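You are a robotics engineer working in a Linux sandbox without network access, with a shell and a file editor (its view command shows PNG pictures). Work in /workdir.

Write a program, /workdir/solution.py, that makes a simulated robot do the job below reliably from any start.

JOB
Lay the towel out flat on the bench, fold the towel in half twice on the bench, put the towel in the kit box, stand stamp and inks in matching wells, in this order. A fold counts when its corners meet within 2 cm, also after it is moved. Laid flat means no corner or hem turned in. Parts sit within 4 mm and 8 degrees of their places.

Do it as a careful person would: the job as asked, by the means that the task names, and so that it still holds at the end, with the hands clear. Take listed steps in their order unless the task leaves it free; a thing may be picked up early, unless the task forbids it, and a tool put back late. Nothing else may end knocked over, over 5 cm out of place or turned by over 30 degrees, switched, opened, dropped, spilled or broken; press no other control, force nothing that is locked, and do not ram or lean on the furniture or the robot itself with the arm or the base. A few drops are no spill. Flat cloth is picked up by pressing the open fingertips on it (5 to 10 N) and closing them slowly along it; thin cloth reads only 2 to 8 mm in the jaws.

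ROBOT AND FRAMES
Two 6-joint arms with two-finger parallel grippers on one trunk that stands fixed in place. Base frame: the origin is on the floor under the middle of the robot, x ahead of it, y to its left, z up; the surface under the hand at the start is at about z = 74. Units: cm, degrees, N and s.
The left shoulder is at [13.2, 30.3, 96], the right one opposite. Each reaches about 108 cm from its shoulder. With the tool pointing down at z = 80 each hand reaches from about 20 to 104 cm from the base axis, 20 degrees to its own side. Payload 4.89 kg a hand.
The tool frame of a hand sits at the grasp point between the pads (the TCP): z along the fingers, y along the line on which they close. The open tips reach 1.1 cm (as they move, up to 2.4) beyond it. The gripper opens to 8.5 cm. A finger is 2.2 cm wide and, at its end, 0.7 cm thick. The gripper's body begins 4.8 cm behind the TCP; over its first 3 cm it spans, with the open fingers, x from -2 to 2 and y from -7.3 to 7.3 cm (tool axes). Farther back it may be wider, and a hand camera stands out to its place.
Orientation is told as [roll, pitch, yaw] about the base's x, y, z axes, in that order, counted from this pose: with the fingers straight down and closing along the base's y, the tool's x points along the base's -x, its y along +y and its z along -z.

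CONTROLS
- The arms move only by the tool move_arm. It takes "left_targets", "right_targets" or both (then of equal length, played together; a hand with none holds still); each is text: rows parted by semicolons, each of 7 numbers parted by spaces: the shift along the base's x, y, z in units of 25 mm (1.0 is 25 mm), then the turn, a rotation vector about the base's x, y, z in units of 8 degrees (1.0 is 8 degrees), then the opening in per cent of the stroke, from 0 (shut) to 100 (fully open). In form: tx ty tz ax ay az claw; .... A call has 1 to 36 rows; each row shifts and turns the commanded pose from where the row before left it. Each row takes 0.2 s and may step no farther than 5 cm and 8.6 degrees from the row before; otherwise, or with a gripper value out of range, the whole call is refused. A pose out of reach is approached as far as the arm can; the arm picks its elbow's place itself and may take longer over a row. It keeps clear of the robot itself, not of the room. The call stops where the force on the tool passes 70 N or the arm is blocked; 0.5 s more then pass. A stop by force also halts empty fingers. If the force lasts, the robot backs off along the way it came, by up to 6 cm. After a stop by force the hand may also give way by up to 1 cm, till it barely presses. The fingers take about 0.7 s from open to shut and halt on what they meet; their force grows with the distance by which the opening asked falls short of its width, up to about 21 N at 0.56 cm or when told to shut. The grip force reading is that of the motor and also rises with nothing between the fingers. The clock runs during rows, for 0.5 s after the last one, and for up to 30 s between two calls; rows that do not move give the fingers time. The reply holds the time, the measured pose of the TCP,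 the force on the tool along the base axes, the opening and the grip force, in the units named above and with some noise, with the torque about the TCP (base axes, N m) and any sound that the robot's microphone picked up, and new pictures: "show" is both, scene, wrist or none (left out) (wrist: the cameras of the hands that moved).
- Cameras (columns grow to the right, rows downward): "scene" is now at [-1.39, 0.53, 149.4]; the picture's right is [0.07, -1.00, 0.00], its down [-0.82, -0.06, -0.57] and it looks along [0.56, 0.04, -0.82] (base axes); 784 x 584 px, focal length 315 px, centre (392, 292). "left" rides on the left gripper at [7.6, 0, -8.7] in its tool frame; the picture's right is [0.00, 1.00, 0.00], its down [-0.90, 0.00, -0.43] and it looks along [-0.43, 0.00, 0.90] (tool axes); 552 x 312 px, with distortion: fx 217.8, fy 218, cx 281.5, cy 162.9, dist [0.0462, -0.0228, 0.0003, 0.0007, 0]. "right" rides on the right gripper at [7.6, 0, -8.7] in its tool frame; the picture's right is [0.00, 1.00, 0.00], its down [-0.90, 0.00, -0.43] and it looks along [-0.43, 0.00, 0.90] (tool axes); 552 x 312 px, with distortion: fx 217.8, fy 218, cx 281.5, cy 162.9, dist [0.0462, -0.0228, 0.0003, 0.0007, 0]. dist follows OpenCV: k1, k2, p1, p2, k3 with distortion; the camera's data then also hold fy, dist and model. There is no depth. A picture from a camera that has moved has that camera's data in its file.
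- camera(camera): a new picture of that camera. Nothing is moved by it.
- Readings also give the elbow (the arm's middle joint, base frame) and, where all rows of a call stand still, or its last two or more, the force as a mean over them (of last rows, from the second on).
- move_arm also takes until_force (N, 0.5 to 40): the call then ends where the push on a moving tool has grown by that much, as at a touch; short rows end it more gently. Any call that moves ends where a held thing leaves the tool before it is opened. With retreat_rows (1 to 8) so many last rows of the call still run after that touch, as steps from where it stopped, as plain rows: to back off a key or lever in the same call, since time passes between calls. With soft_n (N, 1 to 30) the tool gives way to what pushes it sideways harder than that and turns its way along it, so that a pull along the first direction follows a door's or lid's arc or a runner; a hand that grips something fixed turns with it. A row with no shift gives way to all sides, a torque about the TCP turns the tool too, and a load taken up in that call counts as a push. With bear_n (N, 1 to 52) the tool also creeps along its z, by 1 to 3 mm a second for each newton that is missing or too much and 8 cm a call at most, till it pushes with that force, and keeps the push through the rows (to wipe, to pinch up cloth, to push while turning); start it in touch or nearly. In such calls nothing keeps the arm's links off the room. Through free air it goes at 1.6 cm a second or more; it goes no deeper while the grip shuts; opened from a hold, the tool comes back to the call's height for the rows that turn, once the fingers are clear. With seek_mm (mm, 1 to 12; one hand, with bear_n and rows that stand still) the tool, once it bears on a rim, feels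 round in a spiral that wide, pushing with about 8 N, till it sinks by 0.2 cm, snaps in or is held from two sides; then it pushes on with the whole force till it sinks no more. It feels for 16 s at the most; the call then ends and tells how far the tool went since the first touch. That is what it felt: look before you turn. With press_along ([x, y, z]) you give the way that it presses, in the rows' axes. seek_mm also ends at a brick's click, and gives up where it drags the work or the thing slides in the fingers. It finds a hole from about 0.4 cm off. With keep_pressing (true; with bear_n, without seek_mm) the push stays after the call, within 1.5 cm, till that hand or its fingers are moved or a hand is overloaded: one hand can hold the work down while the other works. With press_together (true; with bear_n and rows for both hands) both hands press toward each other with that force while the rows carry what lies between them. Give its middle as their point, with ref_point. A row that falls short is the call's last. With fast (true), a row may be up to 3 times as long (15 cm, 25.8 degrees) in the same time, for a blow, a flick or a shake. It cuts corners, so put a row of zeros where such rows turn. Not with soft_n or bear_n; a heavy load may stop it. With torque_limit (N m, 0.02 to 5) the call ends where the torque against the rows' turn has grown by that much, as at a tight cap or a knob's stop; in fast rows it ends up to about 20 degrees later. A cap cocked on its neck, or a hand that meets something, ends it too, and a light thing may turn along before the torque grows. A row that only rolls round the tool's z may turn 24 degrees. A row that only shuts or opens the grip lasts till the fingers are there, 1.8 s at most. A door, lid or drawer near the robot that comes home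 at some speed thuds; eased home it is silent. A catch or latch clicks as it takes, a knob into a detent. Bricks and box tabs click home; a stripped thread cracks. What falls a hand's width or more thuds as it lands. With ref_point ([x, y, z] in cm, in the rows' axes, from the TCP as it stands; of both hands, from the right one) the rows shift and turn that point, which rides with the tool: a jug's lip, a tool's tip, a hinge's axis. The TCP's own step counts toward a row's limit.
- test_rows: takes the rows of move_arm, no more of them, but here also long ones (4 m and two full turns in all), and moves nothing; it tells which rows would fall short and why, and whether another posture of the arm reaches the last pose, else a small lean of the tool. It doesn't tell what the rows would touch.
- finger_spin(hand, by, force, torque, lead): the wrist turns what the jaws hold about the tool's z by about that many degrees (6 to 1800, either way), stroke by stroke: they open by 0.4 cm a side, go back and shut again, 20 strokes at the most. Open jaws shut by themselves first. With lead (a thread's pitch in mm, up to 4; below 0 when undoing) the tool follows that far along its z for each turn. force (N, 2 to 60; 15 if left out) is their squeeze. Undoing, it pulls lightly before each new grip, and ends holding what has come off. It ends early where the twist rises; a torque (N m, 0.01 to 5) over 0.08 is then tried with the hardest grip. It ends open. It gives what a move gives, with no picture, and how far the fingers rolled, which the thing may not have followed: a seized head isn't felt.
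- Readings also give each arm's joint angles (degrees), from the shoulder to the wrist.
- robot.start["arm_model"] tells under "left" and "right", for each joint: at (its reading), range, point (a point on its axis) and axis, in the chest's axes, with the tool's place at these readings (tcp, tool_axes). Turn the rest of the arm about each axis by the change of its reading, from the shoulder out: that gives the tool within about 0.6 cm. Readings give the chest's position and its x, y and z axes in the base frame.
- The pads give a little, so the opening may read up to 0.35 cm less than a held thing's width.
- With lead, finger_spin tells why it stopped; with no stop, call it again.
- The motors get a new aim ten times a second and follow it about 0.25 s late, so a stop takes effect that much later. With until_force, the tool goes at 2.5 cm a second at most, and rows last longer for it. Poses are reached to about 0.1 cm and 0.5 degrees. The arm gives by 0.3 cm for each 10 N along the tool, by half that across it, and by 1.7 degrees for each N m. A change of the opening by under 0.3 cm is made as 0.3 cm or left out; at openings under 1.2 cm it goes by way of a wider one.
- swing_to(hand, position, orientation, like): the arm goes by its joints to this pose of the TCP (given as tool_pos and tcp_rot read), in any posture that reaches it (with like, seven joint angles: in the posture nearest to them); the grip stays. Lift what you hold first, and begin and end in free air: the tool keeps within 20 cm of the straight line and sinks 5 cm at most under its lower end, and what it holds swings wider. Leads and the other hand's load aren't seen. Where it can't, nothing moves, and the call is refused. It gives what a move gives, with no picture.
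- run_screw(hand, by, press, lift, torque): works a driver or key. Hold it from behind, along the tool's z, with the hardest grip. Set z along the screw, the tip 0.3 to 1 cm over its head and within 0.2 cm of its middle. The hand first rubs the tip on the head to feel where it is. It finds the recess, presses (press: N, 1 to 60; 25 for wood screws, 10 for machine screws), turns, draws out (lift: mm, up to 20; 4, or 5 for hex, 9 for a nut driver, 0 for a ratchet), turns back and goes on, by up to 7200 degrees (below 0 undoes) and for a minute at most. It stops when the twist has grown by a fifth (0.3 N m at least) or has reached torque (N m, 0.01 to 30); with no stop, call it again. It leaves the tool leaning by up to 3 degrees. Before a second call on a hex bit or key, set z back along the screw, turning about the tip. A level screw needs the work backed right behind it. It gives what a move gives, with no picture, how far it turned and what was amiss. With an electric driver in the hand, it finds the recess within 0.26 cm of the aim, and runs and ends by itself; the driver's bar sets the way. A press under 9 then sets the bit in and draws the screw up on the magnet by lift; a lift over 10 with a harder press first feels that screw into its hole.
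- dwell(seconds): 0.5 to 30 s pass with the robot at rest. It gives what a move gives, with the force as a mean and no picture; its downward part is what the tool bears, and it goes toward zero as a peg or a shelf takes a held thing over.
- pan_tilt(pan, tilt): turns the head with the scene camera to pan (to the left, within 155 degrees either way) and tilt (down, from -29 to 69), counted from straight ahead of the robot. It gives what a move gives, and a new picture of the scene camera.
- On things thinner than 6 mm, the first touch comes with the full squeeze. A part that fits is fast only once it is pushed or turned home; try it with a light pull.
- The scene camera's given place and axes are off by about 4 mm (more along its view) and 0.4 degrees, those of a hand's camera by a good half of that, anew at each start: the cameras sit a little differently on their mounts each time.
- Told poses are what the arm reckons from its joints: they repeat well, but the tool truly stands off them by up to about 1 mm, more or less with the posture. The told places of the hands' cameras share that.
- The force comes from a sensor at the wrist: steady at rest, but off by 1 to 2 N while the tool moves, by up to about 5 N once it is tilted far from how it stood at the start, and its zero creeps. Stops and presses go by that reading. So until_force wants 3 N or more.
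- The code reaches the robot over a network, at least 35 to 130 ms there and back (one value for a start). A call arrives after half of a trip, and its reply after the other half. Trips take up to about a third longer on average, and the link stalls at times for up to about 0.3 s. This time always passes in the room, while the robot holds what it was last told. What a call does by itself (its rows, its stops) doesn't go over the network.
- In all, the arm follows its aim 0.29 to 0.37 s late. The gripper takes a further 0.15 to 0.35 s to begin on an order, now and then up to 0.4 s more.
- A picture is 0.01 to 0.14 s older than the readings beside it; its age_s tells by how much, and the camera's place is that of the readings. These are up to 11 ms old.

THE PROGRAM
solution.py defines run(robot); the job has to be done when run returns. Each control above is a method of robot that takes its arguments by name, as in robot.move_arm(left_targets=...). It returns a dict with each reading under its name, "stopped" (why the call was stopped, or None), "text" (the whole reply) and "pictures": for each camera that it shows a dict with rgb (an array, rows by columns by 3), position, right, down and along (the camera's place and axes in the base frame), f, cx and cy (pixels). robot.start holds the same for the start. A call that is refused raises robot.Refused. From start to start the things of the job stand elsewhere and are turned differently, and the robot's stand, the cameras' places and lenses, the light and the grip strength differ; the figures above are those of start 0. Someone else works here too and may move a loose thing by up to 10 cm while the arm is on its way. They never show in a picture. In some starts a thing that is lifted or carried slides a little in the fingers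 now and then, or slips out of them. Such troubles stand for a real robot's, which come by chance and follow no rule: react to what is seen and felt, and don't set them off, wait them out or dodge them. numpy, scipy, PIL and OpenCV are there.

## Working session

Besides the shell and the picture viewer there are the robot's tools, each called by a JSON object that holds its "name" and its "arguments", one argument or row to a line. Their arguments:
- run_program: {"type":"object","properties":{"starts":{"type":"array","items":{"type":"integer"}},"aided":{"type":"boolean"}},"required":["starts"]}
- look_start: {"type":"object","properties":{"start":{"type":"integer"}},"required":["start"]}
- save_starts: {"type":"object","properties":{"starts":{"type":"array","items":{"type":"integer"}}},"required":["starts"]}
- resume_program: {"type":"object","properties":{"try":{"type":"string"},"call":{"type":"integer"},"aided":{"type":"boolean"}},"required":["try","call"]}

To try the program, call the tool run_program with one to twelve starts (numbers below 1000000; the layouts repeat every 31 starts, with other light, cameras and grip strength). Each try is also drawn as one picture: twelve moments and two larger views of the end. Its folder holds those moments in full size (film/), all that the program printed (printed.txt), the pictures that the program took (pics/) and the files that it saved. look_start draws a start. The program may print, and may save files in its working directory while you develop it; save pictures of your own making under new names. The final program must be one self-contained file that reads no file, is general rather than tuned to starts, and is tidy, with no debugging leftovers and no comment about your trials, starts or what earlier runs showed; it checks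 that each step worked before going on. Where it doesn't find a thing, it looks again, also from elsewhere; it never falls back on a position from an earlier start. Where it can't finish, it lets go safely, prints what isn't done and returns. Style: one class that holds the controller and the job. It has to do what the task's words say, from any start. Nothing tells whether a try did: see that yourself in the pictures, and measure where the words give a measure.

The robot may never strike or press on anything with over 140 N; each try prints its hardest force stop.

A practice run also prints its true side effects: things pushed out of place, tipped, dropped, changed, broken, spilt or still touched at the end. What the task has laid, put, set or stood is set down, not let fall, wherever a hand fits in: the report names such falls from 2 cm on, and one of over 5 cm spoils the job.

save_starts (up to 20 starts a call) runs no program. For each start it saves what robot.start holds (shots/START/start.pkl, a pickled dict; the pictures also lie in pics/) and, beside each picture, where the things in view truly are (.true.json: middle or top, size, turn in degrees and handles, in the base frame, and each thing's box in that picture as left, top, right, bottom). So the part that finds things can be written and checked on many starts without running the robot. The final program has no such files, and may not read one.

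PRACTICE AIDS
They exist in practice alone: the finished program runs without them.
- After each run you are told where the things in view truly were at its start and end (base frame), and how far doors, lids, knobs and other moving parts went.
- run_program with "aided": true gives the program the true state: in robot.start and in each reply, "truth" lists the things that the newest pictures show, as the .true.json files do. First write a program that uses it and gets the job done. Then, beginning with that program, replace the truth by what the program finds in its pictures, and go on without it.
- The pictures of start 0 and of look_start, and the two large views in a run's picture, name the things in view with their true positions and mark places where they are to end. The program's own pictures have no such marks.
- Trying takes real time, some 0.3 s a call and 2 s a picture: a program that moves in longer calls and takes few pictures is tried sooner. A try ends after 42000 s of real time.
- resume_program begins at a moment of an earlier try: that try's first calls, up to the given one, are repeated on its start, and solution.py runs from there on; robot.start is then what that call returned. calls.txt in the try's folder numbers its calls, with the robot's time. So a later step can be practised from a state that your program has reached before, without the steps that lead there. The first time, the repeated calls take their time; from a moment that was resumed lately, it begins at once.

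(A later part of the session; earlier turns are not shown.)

```bash
cd /workdir && cat src/50_towel_hold.py
```

```text
    # ------------------------------------------------------------------ handling cloth

    def plan_grips(self, tips, bite=BITES[0], held=None):
        """The best way to pinch a tip with each of these hands, beside those `held`; or None."""
        options = {hand: list(self.grips_on(hand, tip, bite)) for hand, tip in tips.items()}
        options.update({hand: [grip] for hand, grip in (held or {}).items()})
        return self.cheapest(options, bite + 0.8)

    def grips_on(self, hand, tip, bite):
        """The ways to pinch a tip that leave the wrist free to turn it as far as planned.

        One finger stands on the cloth and the other sweeps the tip toward it.
        """
        now = self.pose(hand)[3]
        for swing in (0, 15, -15, 30, -30, 42, -42):
            out, turn = self.toward(self.heading(tip.out) + swing), tip.turn - swing
            across = self.leftward(out)
            middle = tip.point - 1.2 * (tip.out @ across) * across - (bite - 0.8) / 2 * out
            for pose in self.stances(hand, middle, out, 2.0, bite + 0.8):
                twist = abs(self.posture(hand, pose).twist + turn)
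                if twist < WRIST_RANGE:
                    cost = (abs(swing) / 30 + (np.hypot(*pose[4:6]) / 30) ** 2 + twist / 600
                            + abs(pose[3] - now) / 900)
                    yield SimpleNamespace(pose=pose, out=out, bite=bite, cost=cost, tip=tip,
                                          last_yaw=pose[3] + turn)

    def stances(self, hand, middle, out, roll, opening):
        """The poses that set both fingertips on the bench round a point, one further `out`."""
        across = self.leftward(out)
        across *= np.sign(across @ (middle - self.arms[hand].base[:2]))
        for yaw in self.heading(out) + np.array([-90, 90]):
            lean = 0
            while lean < MAX_LEAN:
                heel = min(lean / 12, 1.0) * across
                pose = self.at(middle + heel, BENCH_Z, yaw, lean * across - roll * out)
                easy = self.comfortable(hand, self.shifted(pose, z=BENCH_Z + 2))
                if easy and self.headroom(pose, opening) > 0.5:
                    yield self.unwound(hand, pose)
                lean += 10 if easy or not lean else 2

    def close_up(self, grips):
        """For each hand, a closer look at the tip that it is about to pinch."""
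        poses = {hand: self.viewpoint(hand, grip.tip.point - grip.tip.out, 22, [grip.pose[3]])
                 for hand, grip in grips.items()}
        if len(poses) == 2 and self.room_between(poses, STROKE) < 8:
            poses = {hand: self.backed_off(hand, grip.pose, 11) for hand, grip in grips.items()}
            self.travel({hand: self.backed_off(hand, grip.pose, 24) for hand, grip in grips.items()})
        self.travel(poses, over=BENCH_Z + 8, opening=STROKE)
        return {hand: self.same_tip(self.silhouette([self.picture(hand)], grip.tip.point, 13, 0.07),
                                    grip.tip) for hand, grip in grips.items()}

    def backed_off(self, hand, pose, by):
        """A pose farther back along the fingers, and a little toward the arm's own side."""
        aside = SIDE[hand] * self.leftward(self.unit(pose[:2]))
        return pose + by * np.append(0.3 * np.append(aside, 0) - self.fingers_of(pose), [0, 0, 0])

    def same_tip(self, shape, tip):
        """The tip of a closer view that answers to one seen before."""
        tips = [other for other in (self.tips_of(shape) if shape else [])
                if self.gap(other.point, tip.point) < 3.5 and other.out @ tip.out > 0.5]
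        if not tips:
            raise RuntimeError("the towel is not where it was")
        same = min(tips, key=lambda other: other.blunt + self.gap(other.point, tip.point) / 3)
        same.turn = tip.turn + self.wrap(self.heading(tip.out) - self.heading(same.out))
        return same

    def pinch(self, grips):
        """Press the open fingertips on the cloth and shut them, the inner one staying in place."""
        self.touch_down({hand: grip.pose for hand, grip in grips.items()},
                        {hand: grip.bite + 0.8 for hand, grip in grips.items()})
        self.stroke({hand: grip.out for hand, grip in grips.items()}, dict.fromkeys(grips, 0.0), 8, 3, 7, 3)
        self.lift(grips, 1.5, step=1.0)

    def touch_down(self, poses, openings):
        """Bring the hands over these poses and lower each until its fingertips rest there."""
        self.opening.update(openings)
        self.travel({hand: self.shifted(pose, z=BENCH_Z + 2.8) for hand, pose in poses.items()},
                    over=BENCH_Z + 9)
        for hand, pose in poses.items():
            self.move({hand: [self.shifted(pose, z=BENCH_Z - 1.2)]}, step=0.4, ease=1, until_force=3.5)

    def stroke(self, ways, openings, force, before, steps, after):
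        """Bear on the cloth and move the jaws, one finger staying put and the other going its way."""
        rows = {}
        for hand, way in ways.items():
            widths = np.pad(np.linspace(self.opening[hand], openings[hand], steps + 1), (before, after), "edge")
            shifts = np.outer(np.diff(widths) / 2 + 0.01 * (-1) ** np.arange(len(widths) - 1), way)
            rows[hand] = [[*shift / 2.5, 0, 0, 0, 0, 100 * width / STROKE]
                          for shift, width in zip(shifts, widths[1:])]
        self.opening.update(openings)
        self.send(rows, bear_n=force)

    def lift(self, hands, by, **options):
        return self.move({hand: [self.pose(hand) + [0, 0, by, 0, 0, 0]] for hand in hands}, **options)

    def stance(self, hand, middle, out, opening):
        """The most upright level stance, turned much as the hand is now; or None."""
        return min(self.stances(hand, middle, out, 0.0, opening), default=None,
                   key=lambda pose: np.hypot(*pose[4:6]) + abs(pose[3] - self.pose(hand)[3]) / 30)

    def iron(self, corners):
        """Pin the cloth inside each corner with one finger and stroke the corner out with the other."""
        poses, spans = {}, {}
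        for hand, corner in corners.items():
            depth = np.clip(2 * corner.missing + 2, 4.5, 7.5)
            pose = self.stance(hand, corner.point - depth / 2 * corner.out, corner.out, depth)
            if pose is not None:
                poses[hand], spans[hand] = self.shifted(pose, -depth / 2 * corner.out), depth - 0.7
        if poses:
            self.touch_down(poses, dict.fromkeys(poses, 0.0))
            self.stroke({hand: corners[hand].out for hand in poses}, spans, 4, 0, 8, 7)
            self.lift(poses, 9)

    def slide(self, shape, by):
        """Draw the whole towel over the bench, pressing on it near its leading edge."""
        way = self.unit(by)
        edge = max(shape.outline, key=lambda point: self.unit(point - shape.centre) @ way) - 4 * way
        for hand in sorted(HANDS, key=lambda hand: self.gap(edge, self.arms[hand].base)):
            out = self.leftward(self.unit(edge - self.arms[hand].base[:2]))
            pose = self.stance(hand, edge, out, 2.0)
            if pose is not None and self.headroom(self.shifted(pose, by), 2.0) > 0.5:
                self.touch_down({hand: pose}, {hand: 2.0})
                self.move({hand: [self.shifted(self.pose(hand), by)]}, step=0.8, bear_n=5)
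                return self.lift([hand], 9)
        raise RuntimeError("the towel can't be drawn to its place")

    def holding(self):
        return [hand for hand in HANDS if self.opening[hand] == 0 and self.width(hand) > 0.06]

    def carry(self, paths, **options):
        """A move with cloth in the hands, which must still be there afterwards."""
        self.go(paths, **options)
        if set(paths) - set(self.holding()):
            raise RuntimeError("the towel slipped from a hand")

    def laying_pose(self, hand, point, z, yaw, out):
        """A pose for setting a corner down with the fingers sloping along the cloth."""
        for slope in (35, 28, 20, 10, 0):
            pose = self.leaned(hand, self.at(point, z, yaw, -slope * out))
            if (not self.posture(hand, pose).cramped
                    and min(self.headroom(self.shifted(pose, by), 1.6) for by in (0, 2 * out)) > 0.7):
                break
        return pose

    def release(self, outs):
        """Open the hands and draw them out from under the corners."""
        self.set_jaws(outs, 1.6)
        poses = {hand: self.pose(hand) for hand in outs}
        self.move({hand: [self.shifted(pose, 2.5 * outs[hand], pose[2] + 0.5),
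                          self.shifted(pose, 3.5 * outs[hand], pose[2] + 3),
                          self.at(pose[:2] + 3.5 * outs[hand], BENCH_Z + 11, pose[3])]
                   for hand, pose in poses.items()}, step=2.5)

    def put_down(self):
        """Lower whatever cloth is held onto a free part of the bench and take the hands away."""
        hands = self.holding()
        if len(hands) == 2 and self.pose("right")[2] > BENCH_Z + 20:
            self.set_jaws([hands.pop()], 3.0)
        paths = {hand: [self.shifted(self.pose(hand), z=BENCH_Z + 3)] for hand in hands}
        if len(hands) == 1 and self.pose(hands[0])[2] > BENCH_Z + 20:
            pose, points = self.pose(hands[0]), self.bench.grid.points[..., :2]
            cost = np.linalg.norm(points - pose[:2], axis=2)
            cost += 9 * np.maximum(14 - np.minimum(self.bench.clear, self.bench.inside), 0)
            for hand in {"left", *hands}:
                cost += 9 * np.maximum(np.linalg.norm(points - self.arms[hand].base[:2], axis=2) - 90, 0)
            above = self.at(points.reshape(-1, 2)[cost.argmin()], BENCH_Z + 50, pose[3])
            paths = {hands[0]: [above, self.shifted(above, z=BENCH_Z + 4)]}
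            self.make_way(hands[0], [pose] + paths[hands[0]])
        if hands:
            self.move(paths, step=3.0, ease=6)
        self.set_jaws(HANDS, 3.0)
        self.move({hand: [self.shifted(self.pose(hand), z=max(self.pose(hand)[2], BENCH_Z + 14))]
                   for hand in HANDS})

    # ------------------------------------------------------------------ laying the towel flat

    def lay_flat(self):
        """Work on the towel until its outline is the whole rectangle, and give that outline."""
        steps = []
        for _ in range(30):
            shape = self.find_towel()
            sides, corners = self.misfit(shape, TOWEL_SHORT, TOWEL_LONG)
            astray = self.site.centre - shape.centre
            try:
                if (sides < 9 and np.linalg.norm(astray) > 1.5 and "slide" not in steps[-1:]
                        and not self.in_reach(shape)):
                    steps.append("slide")
                    self.slide(shape, astray)
                elif sides < 1.3 and corners < 1.3 and self.in_reach(shape):
                    return shape
                elif sides < 2.5 and corners < 4.5 and steps[-2:] != ["iron", "iron"]:
                    steps.append("iron")
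                    for pair in self.corners_of(shape).values():
                        self.iron({hand: tip for hand, tip in pair.items() if tip.missing > 0.6 or sides > 1})
                else:
                    grips = self.best_pair(shape) if "trail" in (["trail"] + steps)[-9:] else None
                    steps.append("spread" if grips else "trail")
                    self.spread(grips) if grips else self.draw_out(shape)
                    self.towel_near = self.site.centre
            except RuntimeError:
                self.put_down()
        raise RuntimeError("the towel would not lie flat")

    def in_reach(self, shape):
        """Whether an open towel lies clear on the bench, with its far corners ready to be pinched."""
        return (self.clearance(shape.outline).min() > 0.3 and self.on_bench(shape.outline).min() > 1
                and self.plan_pair(self.corners_of(shape)["far"]) is not None)

    def draw_out(self, shape):
        """Take the likeliest corner in the left hand and trail the towel out from it."""
        grips = [grip for tip in self.tips_of(shape) for grip in self.grips_on("left", tip, BITES[0])]
        if not grips:
            return self.slide(shape, self.site.centre - shape.centre)
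        self.take({"left": min(grips, key=lambda grip: grip.tip.angle / 30 + 0.3 * grip.cost
                               - self.gap(grip.tip.point, shape.centre) / 8 + 2 * self.misses_at(grip.tip))})
        self.trail()

    def misses_at(self, tip):
        return sum(self.gap(tip.point, point) < 3 for point in self.misses)

    def take(self, grips):
        """Look closely and pinch, again where a hand gets no firm hold.  Gives the grips made."""
        held = {}
        for bite in BITES:
            self.misses += [grip.tip.point for hand, grip in grips.items() if hand not in held]
            tips = self.close_up({hand: grip for hand, grip in grips.items() if hand not in held})
            grips = self.plan_grips(tips, bite, held)
            if grips is None:
                break
            self.pinch({hand: grips[hand] for hand in tips})
            held = {hand: grip for hand, grip in grips.items()
                    if self.width(hand) > (0.155 if bite == BITES[0] else 0.12)}
            if len(held) == len(grips):
                self.misses = []
                return grips
            self.release({hand: grip.out for hand, grip in grips.items() if hand not in held})
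        raise RuntimeError("a corner could not be pinched")

    def trail(self):
        """Let the towel hang from the left hand, then lay it down in a line across the site."""
        def merit(line):
            spans = np.linalg.norm(line - self.arms["left"].base[:2], axis=1)
            return min(2, self.clearance(line[2:-1]).min() - 14, self.clearance(line).min() - 6,
                       self.on_bench(line[:-2]).min() - 13, self.on_bench(line[-1]) - 6,
                       98 - spans[0], 92 - spans[-1]) + 0.25 * self.gap(line[0], line[-1])

        tail, *_, head = max((self.on_site(ahead, left) + np.outer(np.linspace(0, length, 9), self.toward(self.site.angle + turn))
                              for turn in (90, 80, 100, 70, 110, 60, 50) for ahead in (-9, -4, 1, 6)
                              for left in (-23, -18) for length in (57, 52, 46)), key=merit)
        start = self.pose("left")
        yaw = start[3] + np.clip(self.wrap(self.heading(head - tail) + 90 - start[3], 180), -60, 60)
        yaw = np.clip(yaw, -130, 110)
        high = BENCH_Z + TOWEL_DIAGONAL + 8
        rise = [self.shifted(start, z=high), self.at(tail, high, yaw), self.at(tail, high - 8, yaw)]
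        self.make_way("left", [start] + rise)
        self.carry({"left": rise}, step=4.0, ease=6)
        self.carry({"left": [self.at(head, BENCH_Z + 1.5, yaw)]}, step=3.0, ease=5)
        self.release({"left": self.unit(head - tail)})

    def plan_pair(self, tips):
        """Grips on two tips, with the turn that each makes in laying the cloth out; or None."""
        across = self.unit(tips["left"].point - tips["right"].point)
        turn = self.wrap(self.heading(self.site.left) - self.heading(across))
        flipped = (tips["left"].out + tips["right"].out) @ self.leftward(across) < 0
        lasts = {hand: self.heading(across) - 90 + SIDE[hand] * (-45 if flipped else 135) for hand in HANDS}
        return self.plan_grips({hand: self.turning(tip, lasts[hand], turn) for hand, tip in tips.items()})

    def turning(self, tip, heading, further=0.0):
        """A tip that is to be turned to point this way, and then further, while it is held."""
        return SimpleNamespace(**{**vars(tip), "turn": further + self.wrap(heading - self.heading(tip.out))})

    def doubt(self, shape, first, second):
        """How unlikely two tips are to be the ends of a long hem or, less useful, of a diagonal."""
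        span, share = self.gap(first.point, second.point), shape.area / (TOWEL_LONG * TOWEL_SHORT)
        beside = (shape.outline - first.point) @ self.leftward(self.unit(second.point - first.point))
        as_hem = (max(TOWEL_LONG - 4 - span, 3 * (span - TOWEL_LONG - 0.5), 0) / 4
                  + max(min(beside.max(), -beside.min()) - 3, 0) / (16 if share > 0.5 else 6)
                  + 1.6 * (0.7 - self.runs_with_weave(shape, first.point, second.point))
                  + 2 * (share < 0.33))
        as_diagonal = 1.7 + 2 * (share > 0.5) + max(TOWEL_DIAGONAL - 7 - span, 0) / 4
        return min(as_hem, as_diagonal) + sum(0.8 * tip.blunt + 0.2 * self.misses_at(tip)
                                              for tip in (first, second))

    def best_pair(self, shape):
        """Grips on the two most promising tips; on an open towel, rather on the far ones."""
        options = []
        for ends in combinations(self.tips_of(shape), 2):
            if self.gap(ends[0].point, ends[1].point) > TOWEL_SHORT + 3:
                nearness = (shape.centre - (ends[0].point + ends[1].point) / 2) @ self.site.ahead
                options.append((self.doubt(shape, *ends) + (shape.area > 1200) * nearness / 20, ends))
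        best, least = None, 4.5
        for doubt, ends in sorted(options, key=lambda option: option[0]):
            for left, right in permutations(ends):
                if doubt > least or self.unit(left.point - right.point) @ self.site.left < -0.2:
                    continue
                grips = self.plan_pair({"left": left, "right": right})
                if grips:
                    cost = doubt + 0.1 * sum(grip.cost for grip in grips.values())
                    if cost < least:
                        best, least = grips, cost
        return best

    def spread(self, grips):
        """Hang the towel from two corners, pull it taut, and lay it on the site toward the robot."""
        grips = self.take(grips)
        starts = {hand: self.pose(hand) for hand in HANDS}
        span = self.gap(*starts.values()) - 1.5
        yaws = {hand: grip.last_yaw for hand, grip in grips.items()}

        def abreast(ahead, z, span, aside=0.0):
            return {hand: self.at(self.on_site(ahead, aside + SIDE[hand] * span / 2), BENCH_Z + z,
                                  yaws[hand] + 45 * SIDE[hand]) for hand in HANDS}

        hung = abreast(0, TOWEL_SHORT + 4, span, min(span - TOWEL_LONG + 4, 0) / 2)
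        self.carry({hand: [self.shifted(0.8 * starts[hand] + 0.2 * hung[hand], z=BENCH_Z + 20), hung[hand]]
                    for hand in HANDS}, step=3.5, ease=6)
        self.move({hand: [self.shifted(self.pose(hand), (hand == "left") * (TOWEL_DIAGONAL - span) * self.site.left)]
                   for hand in HANDS}, step=0.5, ease=1, until_force=3)
        span = self.gap(*map(self.pose, HANDS)) - 1.2
        if self.holding() == ["left"] or (span < TOWEL_SHORT and len(self.holding()) == 2):
            self.set_jaws(["right"], 3.0)
            return self.trail()
        drop = TOWEL_SHORT - 1.5 if span < TOWEL_LONG else TOWEL_LONG * TOWEL_SHORT / TOWEL_DIAGONAL
        near = 1.5 - TOWEL_SHORT / 2
        self.carry({hand: [pose] for hand, pose in abreast(near + drop + 3, drop + 3, span).items()},
                   step=3.0, ease=6)
        outs = {hand: self.unit(SIDE[hand] * self.site.left - self.site.ahead) for hand in HANDS}
        paths = {}
        for hand in HANDS:
            places = [self.on_site(near, SIDE[hand] * half) for half in np.arange(span / 2, 12, -0.5)]
            place = next((p for p in places if min(self.clearance(p), self.on_bench(p)) > 3.5), places[-1])
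            last = self.laying_pose(hand, place, BENCH_Z + 1.0, yaws[hand], outs[hand])
            halfway = self.shifted((self.pose(hand) + last) / 2, -1.5 * self.site.ahead)
            paths[hand] = [halfway, self.shifted(last, 2.5 * self.site.ahead, BENCH_Z + 2.5), last]
        self.carry(paths, step=2.5, ease=3)
        self.release(outs)
```

```bash
cd /workdir && cat src/60_fold.py dev/w9.py dev/x.py dev/harness.py dev/build.sh dev/last.sh dev/w8.py
```

```text
    # ------------------------------------------------------------------ folding

    def fold_lengthwise(self, shape):
        """Bring the far corners over onto the near ones."""
        corners = self.corners_of(shape)
        grips = self.take(self.plan_pair(corners["far"]))
        self.carry(self.fold_paths(grips, corners["near"], 1.2), step=2.0, ease=3)
        self.release({hand: corner.out for hand, corner in corners["near"].items()})

    def fold_paths(self, grips, goals, height):
        """Arcs that take the pinched corners over onto their goals."""
        starts = {hand: self.shifted(grip.pose, -(grip.bite + 0.8) / 2 * grip.out, BENCH_Z + 1.0)
                  for hand, grip in grips.items()}
        lasts = self.kept_apart({
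            hand: self.at(goals[hand].point - (grip.bite - 0.4) * goals[hand].out,
                          BENCH_Z + height, grip.last_yaw, -35 * goals[hand].out)
            for hand, grip in grips.items()})
        span = self.gap(starts["left"], lasts["left"])
        stops = [self.kept_apart({hand: (1 - part) * starts[hand] + part * lasts[hand]
                                  + [0, 0, rise * span, 0, 0, 0] for hand in HANDS})
                 for part, rise in ((0.12, 0.15), (0.42, 0.36), (0.58, 0.36), (0.88, 0.15))]
        return {hand: [stop[hand] for stop in stops + [lasts]] for hand in HANDS}

    def plan_crosswise(self, shape, bite):
        """Grips on one end of the folded strip and their goals at the other; None if out of reach."""
        corners, plans = self.corners_of(shape), []
        for sides, end in product(permutations(("far", "near")), HANDS):
            goals = {hand: corners[side][OTHER[end]] for hand, side in zip(HANDS, sides)}
            grips = self.plan_grips({hand: self.turning(corners[side][end], self.heading(goals[hand].out))
                                     for hand, side in zip(HANDS, sides)}, bite)
            try:
                paths = grips and self.fold_paths(grips, goals, 2.0)
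            except RuntimeError:
                continue
            if grips:
                plans.append((sum(grips[hand].cost + paths[hand][-1][4:6] @ goals[hand].out / 20
                                  for hand in HANDS), grips, goals, paths, sides, end))
        return sorted(plans, key=lambda plan: plan[0])
def mid_pinch(j,hand,middle,out,opening,way=0,force=8):
    pose=j.stance(hand,middle,out,opening)
    j.touch_down({hand:pose},{hand:opening}); j.stroke({hand:way*out},{hand:0.0},force,3,9,3); j.lift([hand],1.5,step=1.0)
    log('>> w',j.width(hand)); return pose
def hang(j,hand,pose,z=28):
    j.carry({hand:[j.shifted(pose,z=74+z)]},step=2,ease=4,show='both'); gaps(j,'hang')
def lay(j,hand,pose,tail,out,floor=74,L=21.5,drag=3):
    last=j.laying_pose(hand,tail+L*out,floor+1.6,pose[3],out)
    j.carry({hand:[j.at(tail-drag*out,floor+L+4,pose[3])]},step=1.5,ease=5)
    j.carry({hand:[j.at(tail+2*out,floor+L-1,pose[3]),(j.at(tail+5*out,floor+L,pose[3])+last)/2,last]},step=1.5,ease=3,show='scene'); gaps(j,'down')
    j.release({hand:out})
def end_fold(j,shape,bite=2.6,hand='left',end='left',inset=1.6,aside=0.5):
    C=j.corners_of(shape); a,b=[(1-aside)*C['near'][e].point+aside*C['far'][e].point for e in(end,OTHER[end])]; out=j.unit(a-b); L=j.gap(a,b)
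    pose=mid_pinch(j,hand,a-(bite-.8)/2*out,out,bite+.8,way=1)
    last=j.laying_pose(hand,b+inset*out,75.8,pose[3],-out)
    j.carry({hand:[j.at((a+b)/2,74+L/2-bite+1.2,pose[3])]},step=2,ease=3,show='both')
    j.carry({hand:[j.at(b+(5+bite)*out,74+6.2,pose[3],last[4:6]*.7),last]},step=1.5,ease=3,show='both')
    j.release({hand:-out})
def iron_along(j,hand,point,out,depth=7.5,force=4):
    pose=j.stance(hand,point-depth/2*out,out,depth)
    j.touch_down({hand:j.shifted(pose,-depth/2*out)},{hand:0.0}); j.stroke({hand:out},{hand:depth-.7},force,0,8,7); j.lift([hand],9)
def to_box(j,shape,hand,end,bite):
    C=j.corners_of(shape); a,b=[(C['near'][e].point+C['far'][e].point)/2 for e in(end,OTHER[end])]; out=j.unit(a-b); L=j.gap(a,b)
    pose=mid_pinch(j,hand,a-(bite-.8)/2*out,out,bite+.8,way=1)
    j.carry({hand:[j.at(b+6*out,74+L-3,pose[3]),j.at(b+6*out,74+L+7,pose[3])]},step=2,ease=4,show='both'); gaps(j,'hang')
    o=-j.box.along; yaw=pose[3]+j.wrap(j.heading(o)-j.heading(out)); tail=j.box.bay-L/2*o
    j.make_way(hand,[j.pose(hand),j.at(tail,74+L+7,yaw),j.at(tail+L*o,76,yaw)])
    j.carry({hand:[j.at(tail,74+L+7,yaw)]},step=2,ease=6); gaps(j,'over')
    last=j.laying_pose(hand,tail+(L-bite)*o,76.3,yaw,o)
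    j.carry({hand:[j.at(tail,74.5+L,yaw),j.at(tail+4*o,74.5+L-4,yaw),j.at(tail+(L-bite-4)*o,74.5+6,yaw,last[4:6]/2),last]},step=1.5,ease=3,show='both')
    j.release({hand:o}); return tail+L*o,o
def G(j,tag): j.call('camera',camera='scene'); gaps(j,tag)
def shove(j,hand,m,out,path,force=5):
    pose=j.stance(hand,m,out,8.0); j.touch_down({hand:pose},{hand:8.0}); p=j.pose(hand)
    j.move({hand:[j.at(q,p[2],p[3]+a) for q,a in path]},step=1.5,bear_n=force); j.lift([hand],9)
def rect(j,shape):
    c=j.box_round(shape).corners; s=[c[(i+1)%4]-c[i] for i in range(4)]; i=int(np.argmax([np.linalg.norm(v) for v in s]))
    return c.mean(0),j.unit(s[i]-s[i-2]),np.linalg.norm(s[i]-s[i-2])/2,np.linalg.norm(s[i-1]-s[i-3])/2
def drag_in(j,hand,a,out,goal,bite,z=7.0):
    pose=mid_pinch(j,hand,a-(bite-.8)/2*out,out,bite+.8,way=1); G(j,'pinched')
    p=j.pose(hand); e=goal-(bite-1)*out
    j.carry({hand:[j.at(p[:2]+2*out,74+z,p[3]),j.at(e-2*out,74+z,p[3]),j.at(e,76,p[3])]},step=1.2,ease=3,show='both'); gaps(j,'down')
    j.set_jaws([hand],j.width(hand)+1); j.lift([hand],10)
def fold2(j):
    shape=j.find_towel(); C=j.corners_of(shape); end_fold(j,shape,bite=4.4,hand='right',inset=4.2)
    iron_along(j,'right',C['near']['right'].point+4.5*j.site.ahead,-j.site.left); shape=j.find_towel(); gaps(j,'ironed'); return shape
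def edge_pinch(j,hand,a,out,bite,t,force=8,most=16):
    op=bite+.8; base=j.stance(hand,a-(bite-.8)/2*out,out,op)
    ws=np.pad(np.linspace(op,0,11),(3,3),'edge'); roll=np.minimum(np.degrees(t/(ws+.7)),most)
    P=np.array([base+[*((w-op)/2+.01*(-1)**i)*out,0,0,*(-r*out)] for i,(w,r) in enumerate(zip(ws,roll))])
    j.touch_down({hand:P[0]},{hand:op}); rows=j.rows_along(hand,P); rows[:,6]=100*ws[1:]/STROKE; j.opening[hand]=0.0
    j.send({hand:rows},bear_n=force); j.lift([hand],1.5,step=1.0); log('>> w',j.width(hand)); return base
def end_fold(j,shape,bite,hand,inset,end='left',aside=0.5,up=1.4):
    C=j.corners_of(shape); a,b=[(1-aside)*C['near'][e].point+aside*C['far'][e].point for e in(end,OTHER[end])]; out=j.unit(a-b); L=j.gap(a,b)
    pose=edge_pinch(j,hand,a,out,bite,0.35)
    last=j.laying_pose(hand,b+inset*out,75.8,pose[3],-out)
    j.carry({hand:[j.at((a+b)/2,74+L/2-bite+up,pose[3])]},step=2,ease=3,show='both')
    j.carry({hand:[j.at(b+(3+bite)*out,74+6.5,pose[3],last[4:6]/2),last]},step=1.5,ease=3,show='both')
    j.release({hand:-out})
@resumed
def run(j):
    shape=j.find_towel(); C=j.corners_of(shape); end_fold(j,shape,4.5,'right',4.4); G(j,'fold2')
    iron_along(j,'right',C['near']['right'].point+2.5*j.site.ahead,-j.site.left); shape=j.find_towel(); gaps(j,'ironed')
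    m,u,L,W=rect(j,shape); u*=np.sign(u[1]); a=180-j.heading(u); j.park('left'); h='right'; goal=j.box.bay+[33.5,0]
    j.travel({h:j.at(m,86,0)}); shove(j,h,m,u,[(m+[5,0],0),(goal,a)]); j.towel_near=goal; j.park(h)
    shape=j.find_towel(); gaps(j,'moved'); j.park('left'); m,u,L,W=rect(j,shape); o=-u*np.sign(u[0]); bite=4.2
    pose=edge_pinch(j,h,m+L/2*o,o,bite,.7); G(j,'pinched'); p=j.pose(h); e=j.box.bay+(L/2-bite+.5)*o
    j.carry({h:[j.at(p[:2]+1*o,81,p[3],-25*o),j.at(e-3*o,80,p[3],-25*o),j.at(e,76,p[3],-25*o)]},step=1.2,ease=3,show='both'); gaps(j,'down')
    j.release({h:o}); j.towel_near=j.box.bay; j.park('right'); j.find_towel(); gaps(j,'boxed')

import builtins, pickle, time, sys, traceback
np.set_printoptions(precision=1, suppress=True, linewidth=200)
def log(*a):
    with open('log.txt','a') as f: builtins.print(*a,file=f)
def r1(v): return np.round(np.asarray(v,float),1).tolist()
class Dev(KitJob):
    def __init__(self, robot):
        super().__init__(robot); self.n=0; self.truth={}; self.t0=time.time(); self.note(robot.start,'start')
    def note(self,r,control):
        for t in r.get('truth') or []: self.truth[t['name']+('_top' if 'top' in t else '')]=t
        with open('states.pkl','ab') as f: pickle.dump((self.n,control,{k:v for k,v in self.state.items() if k not in('pictures','truth')},dict(self.truth),dict(self.mount_error)),f)
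    def call(self, control, **kw):
        names=[f.name for f in traceback.extract_stack()[:-1] if f.name not in('call','send','move','go','run','<module>','<dictcomp>','<listcomp>','picture','wrapper') and hasattr(self,f.name)]
        try: r=super().call(control,**kw)
        except self.robot.Refused as e:
            log('REFUSED',control,'/'.join(names),str(e)[:200]); raise
        self.n+=1; self.note(r,control); s=self.state
        hands=[h for h in HANDS if h+'_targets' in kw]
        log(f"{self.n} t{s['time']:.0f} r{time.time()-self.t0:.0f}",'/'.join(names[-3:]),kw.get('camera',''),*[f"{h[0]}{r1(self.pose(h))} F{r1(s[h+'_force'])} w{s[h+'_grip_width']}".replace(', ',',') for h in hands],(r.get('stopped') or '')[:90] if hands else '')
        if 'seek_mm' in kw: log('   ',[l for l in r['text'].split('\n') if 'touch' in l or 'felt' in l or 'drag' in l])
        if getattr(self,'watch',None) and hands: t=self.truth[self.watch]; log('      ',t['centre'],t['yaw'],t['tilt'],self.truth['kit box']['centre'],self.truth['kit box']['yaw'],np.round(self.pose('right'),2).tolist(),s['right_torque'])
        return r
    def tw(self,tag=''):
        t=self.truth.get('towel')
        if t: log('   TOWEL',tag,str(t['own_corners']).replace(', ',','),t['lies_open'],t['top_z'])
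    def keep(self,name,obj):
        pickle.dump(obj,open(name+'.pkl','wb'))
def guarded(f):
    def run(robot):
        j=Dev(robot)
        try: f(j)
        except Exception: log(traceback.format_exc()); print('EXC',traceback.format_exc()[-120:])
    return run
def traced(name):
    f=getattr(KitJob,name)
    def wrapper(self,*a,**k):
        self.keep('ctx%03d'%self.n,{x:v for x,v in vars(self).items() if x in('bench','box','parts','site','towel_near','mount_error','done')}) if name in('find_towel',) else None
        try: r=f(self,*a,**k)
        except RuntimeError as e: log('>>',name,'FAILED at',self.n,str(e)[:90]); raise
        if name=='find_towel':
            b=self.box_round(r); t=self.truth.get('towel',{})
            log('>> SEEN',self.n,'area',round(r.area/16.27),'true',t.get('lies_open'),*([b.sides,b.missing,round(b.stray,1)] if b else []),'Z',*([np.array(t['own_corners'])[:,2]-74.1,np.linalg.norm(np.diff(np.array(t['own_corners']+t['own_corners'][:1])[:,:2],axis=0),axis=1)] if t else []))
            self.draw(r,f'v{self.n:03d}')
        elif name=='pinch':
            K=np.array(self.truth['towel']['own_corners']) if 'towel' in self.truth else np.zeros((1,3)); out=[]
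            for h,g in a[0].items():
                d=K-self.pose(h)[:3]; i=np.linalg.norm(d,axis=1).argmin()
                out+=[h[0],'w',self.width(h),'c%d'%i,np.array([d[i,:2]@g.out,d[i,:2]@self.leftward(g.out),d[i,2]]),'lean',round(np.hypot(*g.pose[4:6])),'sw',round(self.wrap(self.heading(g.out)-self.heading(g.tip.out)))]
            log('>> pinch',self.n,*out)
        elif name in('release','put_down'): self.tw()
        if name in('trail','spread','put_down','slide','iron'): log('>>',name,'done',self.n)
        return r
    setattr(Dev,name,wrapper)
for name in('find_towel','pinch','release','spread','draw_out','trail','put_down','slide','iron'): traced(name)
def _sil(self,pictures,*a):
    self.last=pictures; return KitJob.silhouette(self,pictures,*a)
def _draw(self,shape,name):
    g=self.grid_around(shape.centre,36,0.2,74.25); W=0; I=0
    for p in self.last:
        rgb,v=self.sample(p,g.points); ray=g.points-p.position; w=(v*(ray[...,2]**2/(ray**2).sum(2))**16)[...,None]; W=W+w; I=I+w*rgb
    im=np.clip(I/(W+1e-30),0,255).astype(np.uint8)[::-1,::-1,::-1].copy()
    px=lambda p:tuple(int(round(v)) for v in (len(im)-1-(np.asarray(p)[:2]-g.origin)/g.cell)[::-1])
    for p,c in zip(shape.outline[::4],shape.cut[::4]): cv2.circle(im,px(p),0,(0,0,255) if c else (0,255,0))
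    for t in self.tips_of(shape):
        if t.angle<140: cv2.putText(im,str(round(t.angle)),px(t.point+3*t.out+[-1,2]),0,.35,(0,0,160))
    for i,c in enumerate(self.truth.get('towel',{}).get('own_corners',[])): cv2.circle(im,px(c),3,(255,0,255))
    cv2.putText(im,name,(3,12),0,.45,(0,0,0)); cv2.imwrite(name+'.png',im)
Dev.silhouette=_sil; Dev.draw=_draw
def resumed(f):
    """for resume_program: finds the earlier try by its start state and restores the job's memory"""
    def run(robot):
        import zlib,base64
        saved=pickle.loads(zlib.decompress(base64.b64decode(SAVED)))
        key=min(saved,key=lambda k:abs(saved[k][0]['time']-robot.start['time'])*0.05+np.linalg.norm(np.subtract(saved[k][0]['left_tool_pos'],robot.start['left_tool_pos']))+np.linalg.norm(np.subtract(saved[k][0]['right_tool_pos'],robot.start['right_tool_pos'])))
        st,ctx=saved[key]
        robot.start.setdefault('arm_model',st['arm_model'])
        for k,v in st.items(): robot.start.setdefault(k,v)
        j=Dev(robot); vars(j).update(ctx); j.key=key; log('>> resumed',key)
        j.bench.grid=j.grid(ROOM,0.5,BENCH_Z); j.bench.inside=np.minimum(np.float32(j.bench.inside),j.bench.grid.points[...,0]-20); j.bench.clear=np.float32(j.bench.clear)
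        for h in HANDS:
            if j.width(h)<1: j.opening[h]=0.0
        try: f(j)
        except Exception: log(traceback.format_exc()); print('EXC',traceback.format_exc()[-120:])
    return run
def gaps(j,tag):
    if 'towel' not in j.truth: return
    K=np.array(j.truth['towel']['own_corners']); d=lambda a,b:round(float(np.linalg.norm(K[a]-K[b])),1)
    A=np.array([[*j.site.ahead,0],[*j.site.left,0],[0,0,1]]); low=K[:,2].argmin()
    log('>> GAP',tag,j.n,'03/12',d(0,3),d(1,2),*(['01/23',d(0,1),d(2,3),'02/13',d(0,2),d(1,3),str(r1((K-[*K[low,:2],74.1])@A.T)).replace(' ','')] if d(0,1)<25 else [r1(A@(K[0]-K[3])),r1(A@(K[1]-K[2]))]),'top',round(j.truth['towel']['top_z']-74,1))
#!/bin/bash
# usage: build.sh [wrapper files]
cd /workdir; cat src/*.py > dev/core.py; cat dev/core.py "$@" > solution.py; python3 -m py_compile solution.py
#!/bin/bash
d=$(ls -d runs/*_start* | tail -1); grep -E '^>> (GAP|w|X)|^[A-Za-z]*Error' $d/log.txt | cut -c4- | sed 's/^GAP //'; rm -f tmp/a.png
python3 dev/crop.py tmp/a.png 4 $(ls $d/pics/*_{left,right}.png 2>/dev/null | sort | tail -${1:-3} | head -$((${1:-3}-1))) $(ls $d/v*.png | tail -${2:-1} | sed 's/$/@180,180,85/')
@guarded
def run(j):
    j.survey(); log('>> @site',j.site.centre,j.site.angle)
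    shape=j.lay_flat(); log('>> FLAT',j.n)
    j.fold_lengthwise(shape); shape=j.find_towel(); gaps(j,'fold1')
    C=j.corners_of(shape)['near']
    for c in C.values(): c.missing=2
    j.iron(C); shape=j.find_towel(); gaps(j,'ironed')
    _,grips,goals,_,sides,end=j.plan_crosswise(shape,4.2)[0]; log('>> plan',sides,end)
    tips=j.close_up(grips); grips=j.plan_grips(tips,4.2); j.pinch(grips); j.call('camera',camera='scene'); gaps(j,'pinched')
    paths=j.fold_paths(grips,goals,2.0)
    j.carry({h:p[:2] for h,p in paths.items()},step=2.0,ease=3,show='both'); gaps(j,'mid')
    j.carry({h:p[2:] for h,p in paths.items()},step=2.0,ease=3,show='both'); gaps(j,'down')
    j.release({h:goals[h].out for h in HANDS}); shape=j.find_towel(); gaps(j,'fold2')
    j.look_at(shape.centre,26)
    for h in HANDS:
        goals[h].missing=2.5; j.iron({h:goals[h]})
    shape=j.find_towel(); gaps(j,'ironed2'); j.look_at(shape.centre,26)
```

```bash
cd /workdir && cat src/70_parts.py dev/off.py dev/ed.py dev/save.py; ls runs | tail -30; cat tmp/g.py
```

```text
    # ------------------------------------------------------------------ stamp and inks

    def view_from(self, point, height, yaw):
        """A picture by the right hand, with its camera straight above a point."""
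        pose = self.at(point + 7.6 * self.toward(yaw), BENCH_Z + height, yaw)
        self.travel({"right": pose}, over=BENCH_Z + min(height, 12))
        return self.picture("right")

    def edge_slopes(self, picture, grid):
        """Softly normalised brightness gradients on a level plane, away from the pots."""
        rgb, valid = self.sample(picture, grid.points)
        inked = np.max([self.ink_strength(rgb, ink) for ink in INKS], axis=0) > 0
        usable = ndimage.binary_erosion(valid & ~self.tidied(inked, 10), iterations=3)
        light = cv2.GaussianBlur(np.log(rgb.sum(axis=2) + 30), (0, 0), 0.08 / grid.cell)
        slopes = np.dstack(np.gradient(light, grid.cell)) * usable[..., None]
        return slopes / (np.linalg.norm(slopes, axis=2, keepdims=True) + 0.15)

    def stamp_in(self, pictures, near, half):
        """Middle and yaw of the stamp: where block, knob and green dot fit in all pictures."""
        cell, yaws = 0.1, np.arange(-45, 45, 3)
        dot, block, knob = (self.grid_around(near, half, cell, TRAY_Z + height)
                            for height in (1.5, BLOCK_HEIGHT, STAMP_HEIGHT - 0.9))

        def beside(layer, by):
            shift = np.float32([[1, 0, -by[1] / cell], [0, 1, -by[0] / cell]])
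            return cv2.warpAffine(np.float32(layer), shift, layer.shape[::-1])

        def square_fit(slopes, yaw):
            sides = []
            for out in (self.toward(yaw), self.toward(yaw + 90)):
                end = np.round(17 * self.leftward(out)[::-1]).astype(int)
                line = cv2.line(np.zeros((41, 41), np.float32), 20 - end, 20 + end, 1)
                edge = np.sqrt(abs(cv2.filter2D(slopes @ out, -1, line / line.sum())))
                sides += [beside(edge, sign * STAMP_SIDE / 2 * out) for sign in (-1, 1)]
            return np.mean(sides, axis=0) ** 2

        fit, green = 0.0, 0.0
        for picture in pictures:
            slopes = self.edge_slopes(picture, knob)
            fit += np.mean([beside(abs(slopes @ out) - abs(slopes @ self.leftward(out)),
                                   KNOB_RADIUS * out)
                            for out in map(self.toward, range(0, 360, 15))], axis=0)
            slopes = self.edge_slopes(picture, block)
            fit = fit + np.array([square_fit(slopes, yaw) for yaw in yaws])
            rgb, valid = self.sample(picture, dot.points)
            mask = valid & (self.ink_strength(cv2.blur(rgb, (3, 3)), "green") > -0.15)
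            pots = cv2.dilate(np.uint8(self.tidied(mask, 13)), self.disc(12)) > 0
            green = np.maximum(green, cv2.blur(np.float32(mask & ~pots), (9, 9)))
        fit = fit / len(pictures) + 0.3 * np.array(
            [np.max([beside(green, STAMP_SIDE / 2 * self.toward(yaw + turn))
                     for turn in (0, 90, 180, 270)], axis=0) for yaw in yaws])
        fit[:, self.depth_in_box(block.points) > -1] = 0
        best = np.unravel_index(fit.argmax(), fit.shape)
        return (block.points[best[1:]][:2], yaws[best[0]], fit[best])

    def find_stamp(self):
        near = self.parts["stamp"]
        for height, half in ((10, 9), (16, 16), (10, 9)):
            pictures = [self.view_from(near + aside, height, 90.0)
                        for aside in ((6, -9), (-6, -9), (0, -1))]
            middle, yaw, fit = self.stamp_in(pictures, near, half)
            if fit > 0.68:
                if self.gap(middle, near) < 3:
                    return middle, yaw
                near = middle
        raise RuntimeError("the stamp was not found")

    def find_pot(self, ink):
        near = self.parts[ink]
        for height, yaw in ((9, 0.0), (28, 90.0), (9, 0.0), (38, 45.0), (9, 0.0)):
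            picture = self.view_from(near - (height > 9) * 6 * self.toward(yaw), height, yaw)
            grid = self.grid_around(near, height, 0.04 if height == 9 else 0.1, TRAY_Z + POT_HEIGHT)
            cap = self.round_things(picture, grid, ink, CAP_RADIUS, False)
            if cap is not None:
                if height == 9 and self.gap(cap, near) < 1.2:
                    return cap
                near = cap
        raise RuntimeError(f"the {ink} pot was not found")

    def find_well(self, name):
        """Look straight down on a well's ring; the stamp's well lies beyond the red one."""
        for _ in range(3):
            ink = "red" if name == "stamp" else name
            ring = self.box.wells[ink]
            picture = self.view_from(ring, 9, self.heading(self.box.along))
            found = self.round_things(picture, self.grid_around(ring, 5, 0.03, WELL_Z), ink,
                                      RING_RADIUS, True)
            if found is not None and self.gap(found, ring) < 0.6:
                return self.box.wells[name] + found - ring
            self.find_box()
        raise RuntimeError(f"the well for the {name} was not found")

    def finger_room(self, name, yaw):
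        """How far from a part's middle the fingers are clear of other parts and box walls."""
        for reach in np.arange(2.0, 5.0, 0.2):
            fingers = self.parts[name] + np.outer([-reach, reach], self.toward(yaw + 90))
            if (abs(self.depth_in_box(fingers)).min() < 0.5
                    or any(self.gap(finger, place) < 2.1 for finger in fingers
                           for other, place in self.parts.items() if other != name)):
                break
        return reach

    def clasp(self, point, height, yaw, size, play=2.0):
        """Come down round a part and shut the right hand.  True if it feels the right size."""
        pose = self.at(point, TRAY_Z + height, yaw)
        self.travel({"right": self.shifted(pose, z=TRAY_Z + 7)}, over=TRAY_Z + 7, opening=size + play)
        return self.move({"right": [pose]}, step=1.0, until_force=5) and self.squeeze(size)

    def squeeze(self, size):
        openings = [*np.linspace(self.opening["right"], size - 0.6, 6)[1:], 0, 0]
        self.opening["right"] = 0.0
        self.send({"right": [[0, 0, 0.004 * (-1) ** row, 0, 0, 0, 100 * opening / STROKE]
                             for row, opening in enumerate(openings)]})
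        return abs(self.width("right") - size + 0.05) < 0.3

    def let_go_of_part(self, z=TRAY_Z + 9):
        self.set_jaws(["right"], min(self.width("right") + 0.7, STROKE))
        self.go({"right": [self.shifted(self.pose("right"), z=z)]}, step=2.0)

    def pick_stamp(self):
        """Square the block to the hand, then grip the knob with the tips resting on the block."""
        self.parts["stamp"], yaw = self.find_stamp()
        upright = self.heading(self.box.along)
        yaw = upright + self.wrap(yaw - upright, 90)
        yaw, crosswise = sorted((yaw, yaw + 90), key=lambda a: -min(self.finger_room("stamp", a), 3.8))
        if self.finger_room("stamp", crosswise) > 3.1:
            self.clasp(self.parts["stamp"], 1.6, crosswise, STAMP_SIDE, play=1.1)
            self.parts["stamp"] = self.pose("right")[:2]
            self.let_go_of_part()
        if not self.clasp(self.parts["stamp"], 1.2, yaw, STAMP_SIDE):
            return False
        pose = self.pose("right")
        self.let_go_of_part(TRAY_Z + BLOCK_HEIGHT + 0.9)
        self.set_jaws(["right"], 2 * KNOB_RADIUS + 0.45)
        self.move({"right": [self.shifted(pose, z=TRAY_Z + BLOCK_HEIGHT - 0.8)]}, step=0.2, until_force=3)
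        return self.squeeze(2 * KNOB_RADIUS)

    def pick_pot(self, ink):
        self.parts[ink] = self.find_pot(ink)
        yaw = max(self.heading(self.box.along) + np.array([0, 20, -20, 45, -45, 90]),
                  key=lambda a: min(self.finger_room(ink, a), 3.8))
        return self.clasp(self.parts[ink], GRIP_HEIGHT[ink], yaw, 2 * CAP_RADIUS)

    def set_down(self, name, goal):
        """Carry the held part just clear of all else, and lower it until it touches."""
        start = self.pose("right")
        way = np.linspace(start[:2], goal[:2], 20)
        tops = [PART_HEIGHT[other] for other, place in self.parts.items()
                if other != name and np.linalg.norm(way - place, axis=1).min() < 5.2]
        z = TRAY_Z + GRIP_HEIGHT[name] + max([BOX_DEPTH, *tops]) + 1.3
        self.go({"right": [self.shifted(start, z=z)]}, step=2.0)
        self.go({"right": [self.shifted(goal, z=z)]}, step=3.0)
        self.move({"right": [self.shifted(goal, z=goal[2] + 2.5), self.shifted(goal, z=goal[2] - 0.8)]},
                  step=0.35, until_force=3.5)

    def insert(self, name, well):
        """Put the held part into its well; if it won't go in, put it back where it stood."""
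        home = self.pose("right")
        deep = TRAY_Z + GRIP_HEIGHT[name] + 0.8
        self.set_down(name, self.at(well, TRAY_Z + GRIP_HEIGHT[name], self.heading(self.box.along)))
        if self.pose("right")[2] > deep:
            self.send({"right": [[0] * 7] * 3}, bear_n=6, seek_mm=3)
        if self.pose("right")[2] > deep:
            self.set_down(name, home)
            return False
        self.parts[name] = self.pose("right")[:2]
        return True

    def top_felt(self, point, expected):
        """The height at which the shut fingertips meet something under them."""
        pose = self.at(point, expected + 2.6, self.pose("right")[3])
        self.go({"right": [pose]}, opening=0.0)
        self.move({"right": [self.shifted(pose, z=expected - 0.8)]}, step=0.3, until_force=4)
        felt = self.pose("right")[2]
        self.go({"right": [self.shifted(pose, z=BENCH_Z + 10)]})
        return felt

    def seat(self, name):
        """Stand the stamp or a pot in its well, and feel that it is down."""
        top = TRAY_Z + PART_HEIGHT[name]
        for _ in range(4):
            self.opening["right"] = STROKE
            well = self.find_well(name)
            held = self.pick_stamp() if name == "stamp" else self.pick_pot(name)
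            placed = held and self.insert(name, well)
            self.let_go_of_part()
            if placed and abs(self.top_felt(self.parts[name], top) - top) < 0.3:
                return
        raise RuntimeError(f"the {name} is not in its well")

import sys,pickle,numpy as np
sys.path.insert(0,'/workdir/dev')
from core import *
np.set_printoptions(precision=1,suppress=True,linewidth=200)
LAY={0:(67,15.5),1:(82,-29.5),2:(67,10.5),3:(82,-19.5),4:(87,-14.5),5:(97,-34.5),6:(87,-24.5),7:(77,-24.5),8:(67,-24.5),9:(92,-29.5),11:(62,-9.5),12:(62,10.5),15:(97,-24.5),16:(72,20.5),17:(102,-19.5),18:(72,15.5),22:(77,10.5),25:(82,-39.5),26:(72,-19.5),29:(87,-54.5)}
def job(s):
    st=pickle.load(open('/workdir/shots/%d/start.pkl'%s,'rb'))
    j=KitJob(SimpleNamespace(start=st)); b=np.array(LAY[s])+[.3,0]
    g=j.grid(ROOM,.5,74); P=g.points[...,:2]
    j.bench=SimpleNamespace(grid=g,inside=np.min([41.5,79]-abs(P-b),axis=2),clutter=np.linalg.norm(P-b-[-5.3,-58],axis=2)<14)
    c=b+[-23.5,5]; j.box=SimpleNamespace(along=np.array([1.,0]),across=np.array([0,1.]),centre=c,bay=c+[0,3.3])
    j.parts={n:b+[-21+d,-18] for n,d in zip(INKS+('stamp',),(-12,-6,6,12,0))}
    j.mark_obstacles(); j.site=j.choose_site(); return j
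def sub(f,a,b):
    f='/workdir/src/'+f if '/' not in f else f
    s=open(f).read(); assert s.count(a)==1,(f,a,s.count(a)); open(f,'w').write(s.replace(a,b))
def method(f,name,new):
    import re
    f='/workdir/src/'+f; s=open(f).read()
    m=re.search(r'(    @staticmethod\n)?    def '+name+r'\(.*?\n(?=\n    (def |@|# ---)|\n*\Z)',s,re.S); assert m,name
    rest=s[m.end():]
    open(f,'w').write(s[:m.start()]+(new.strip('\n')+'\n'+rest if new else rest[1:]))
# usage: save.py run:call ...  -> dev/saved.py
import sys,pickle,glob,zlib,base64,numpy as np
sys.path.insert(0,'dev'); from t5 import recs
out={}
for a in sys.argv[1:]:
    run,n=a.split(':'); n=int(n)
    st=[r for r in recs('runs/'+run) if r[0]==n][0][2]
    fs=sorted(glob.glob(f'runs/{run}/ctx*.pkl')); f=([f for f in fs if int(f[-7:-4])<=n] or fs[:1])[-1]
    c=pickle.load(open(f,'rb')); b=c['bench']; b.grid=None; b.inside=np.float16(np.round(b.inside*8)/8); b.clear=np.float16(np.round(b.clear*8)/8)
    out[a]=(st,c)
open('dev/saved.py','w').write('SAVED=%r\n'%base64.b64encode(zlib.compress(pickle.dumps(out),9)))
015_start17
015_start3
015_start5
015_start8
016_start0
016_start1
016_start11
016_start16
016_start17
016_start3
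016_start5
016_start8
017_start1
017_start11
017_start12
017_start18
017_start2
017_start25
017_start29
017_start7
018_start12
019_start12
020_start12
021_start12
022_start12
023_start12
024_start12
025_start12
026_start12
027_start12
import sys,re,glob; sys.path.insert(0,'dev')
from off import *; from t5 import recs
j=job(0)
for run in sorted(glob.glob('runs/01[57]_*')):
    L=open(run+'/log.txt').read(); R={r[0]:r for r in recs(run)}
    m=re.findall(r'^(\d+) t\d+ r\d+ fold_lengthwise/carry',L,re.M)
    if not m: continue
    n=int(m[-1]); j.state.update(R[n][2]); P={h:j.pose(h) for h in HANDS}; w=[j.width(h) for h in HANDS]; F=j.state['left_force'][1]
    K=lambda n:np.array(R[min(n,max(R))][3]['towel']['own_corners']); k0=K(int(m[0])-1); near=np.argsort(k0[:,0])[:2]; near=near[np.argsort(-k0[near,1])]
    u=j.unit((k0[near[0]]-k0[near[1]])[:2]); A=np.array([[u[1],-u[0],0],[*u,0],[0,0,1]])
    it=re.findall(r'^>> iron done (\d+)',L,re.M); ni=next((int(x) for x in it if int(x)>n),n+2)
    f=lambda v:str(np.round(v,1).tolist()).replace(' ','')
    print(run[5:],3-near,w,F,'hands',*[f(A@(P[h][:3]-k0[i])) for h,i in zip(HANDS,near)],'tips',*[f(A@(K(n)[3-i]-k0[i])) for i in near],'ironed',*[f(A@(K(ni)[3-i]-K(ni)[i])) for i in near])
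```

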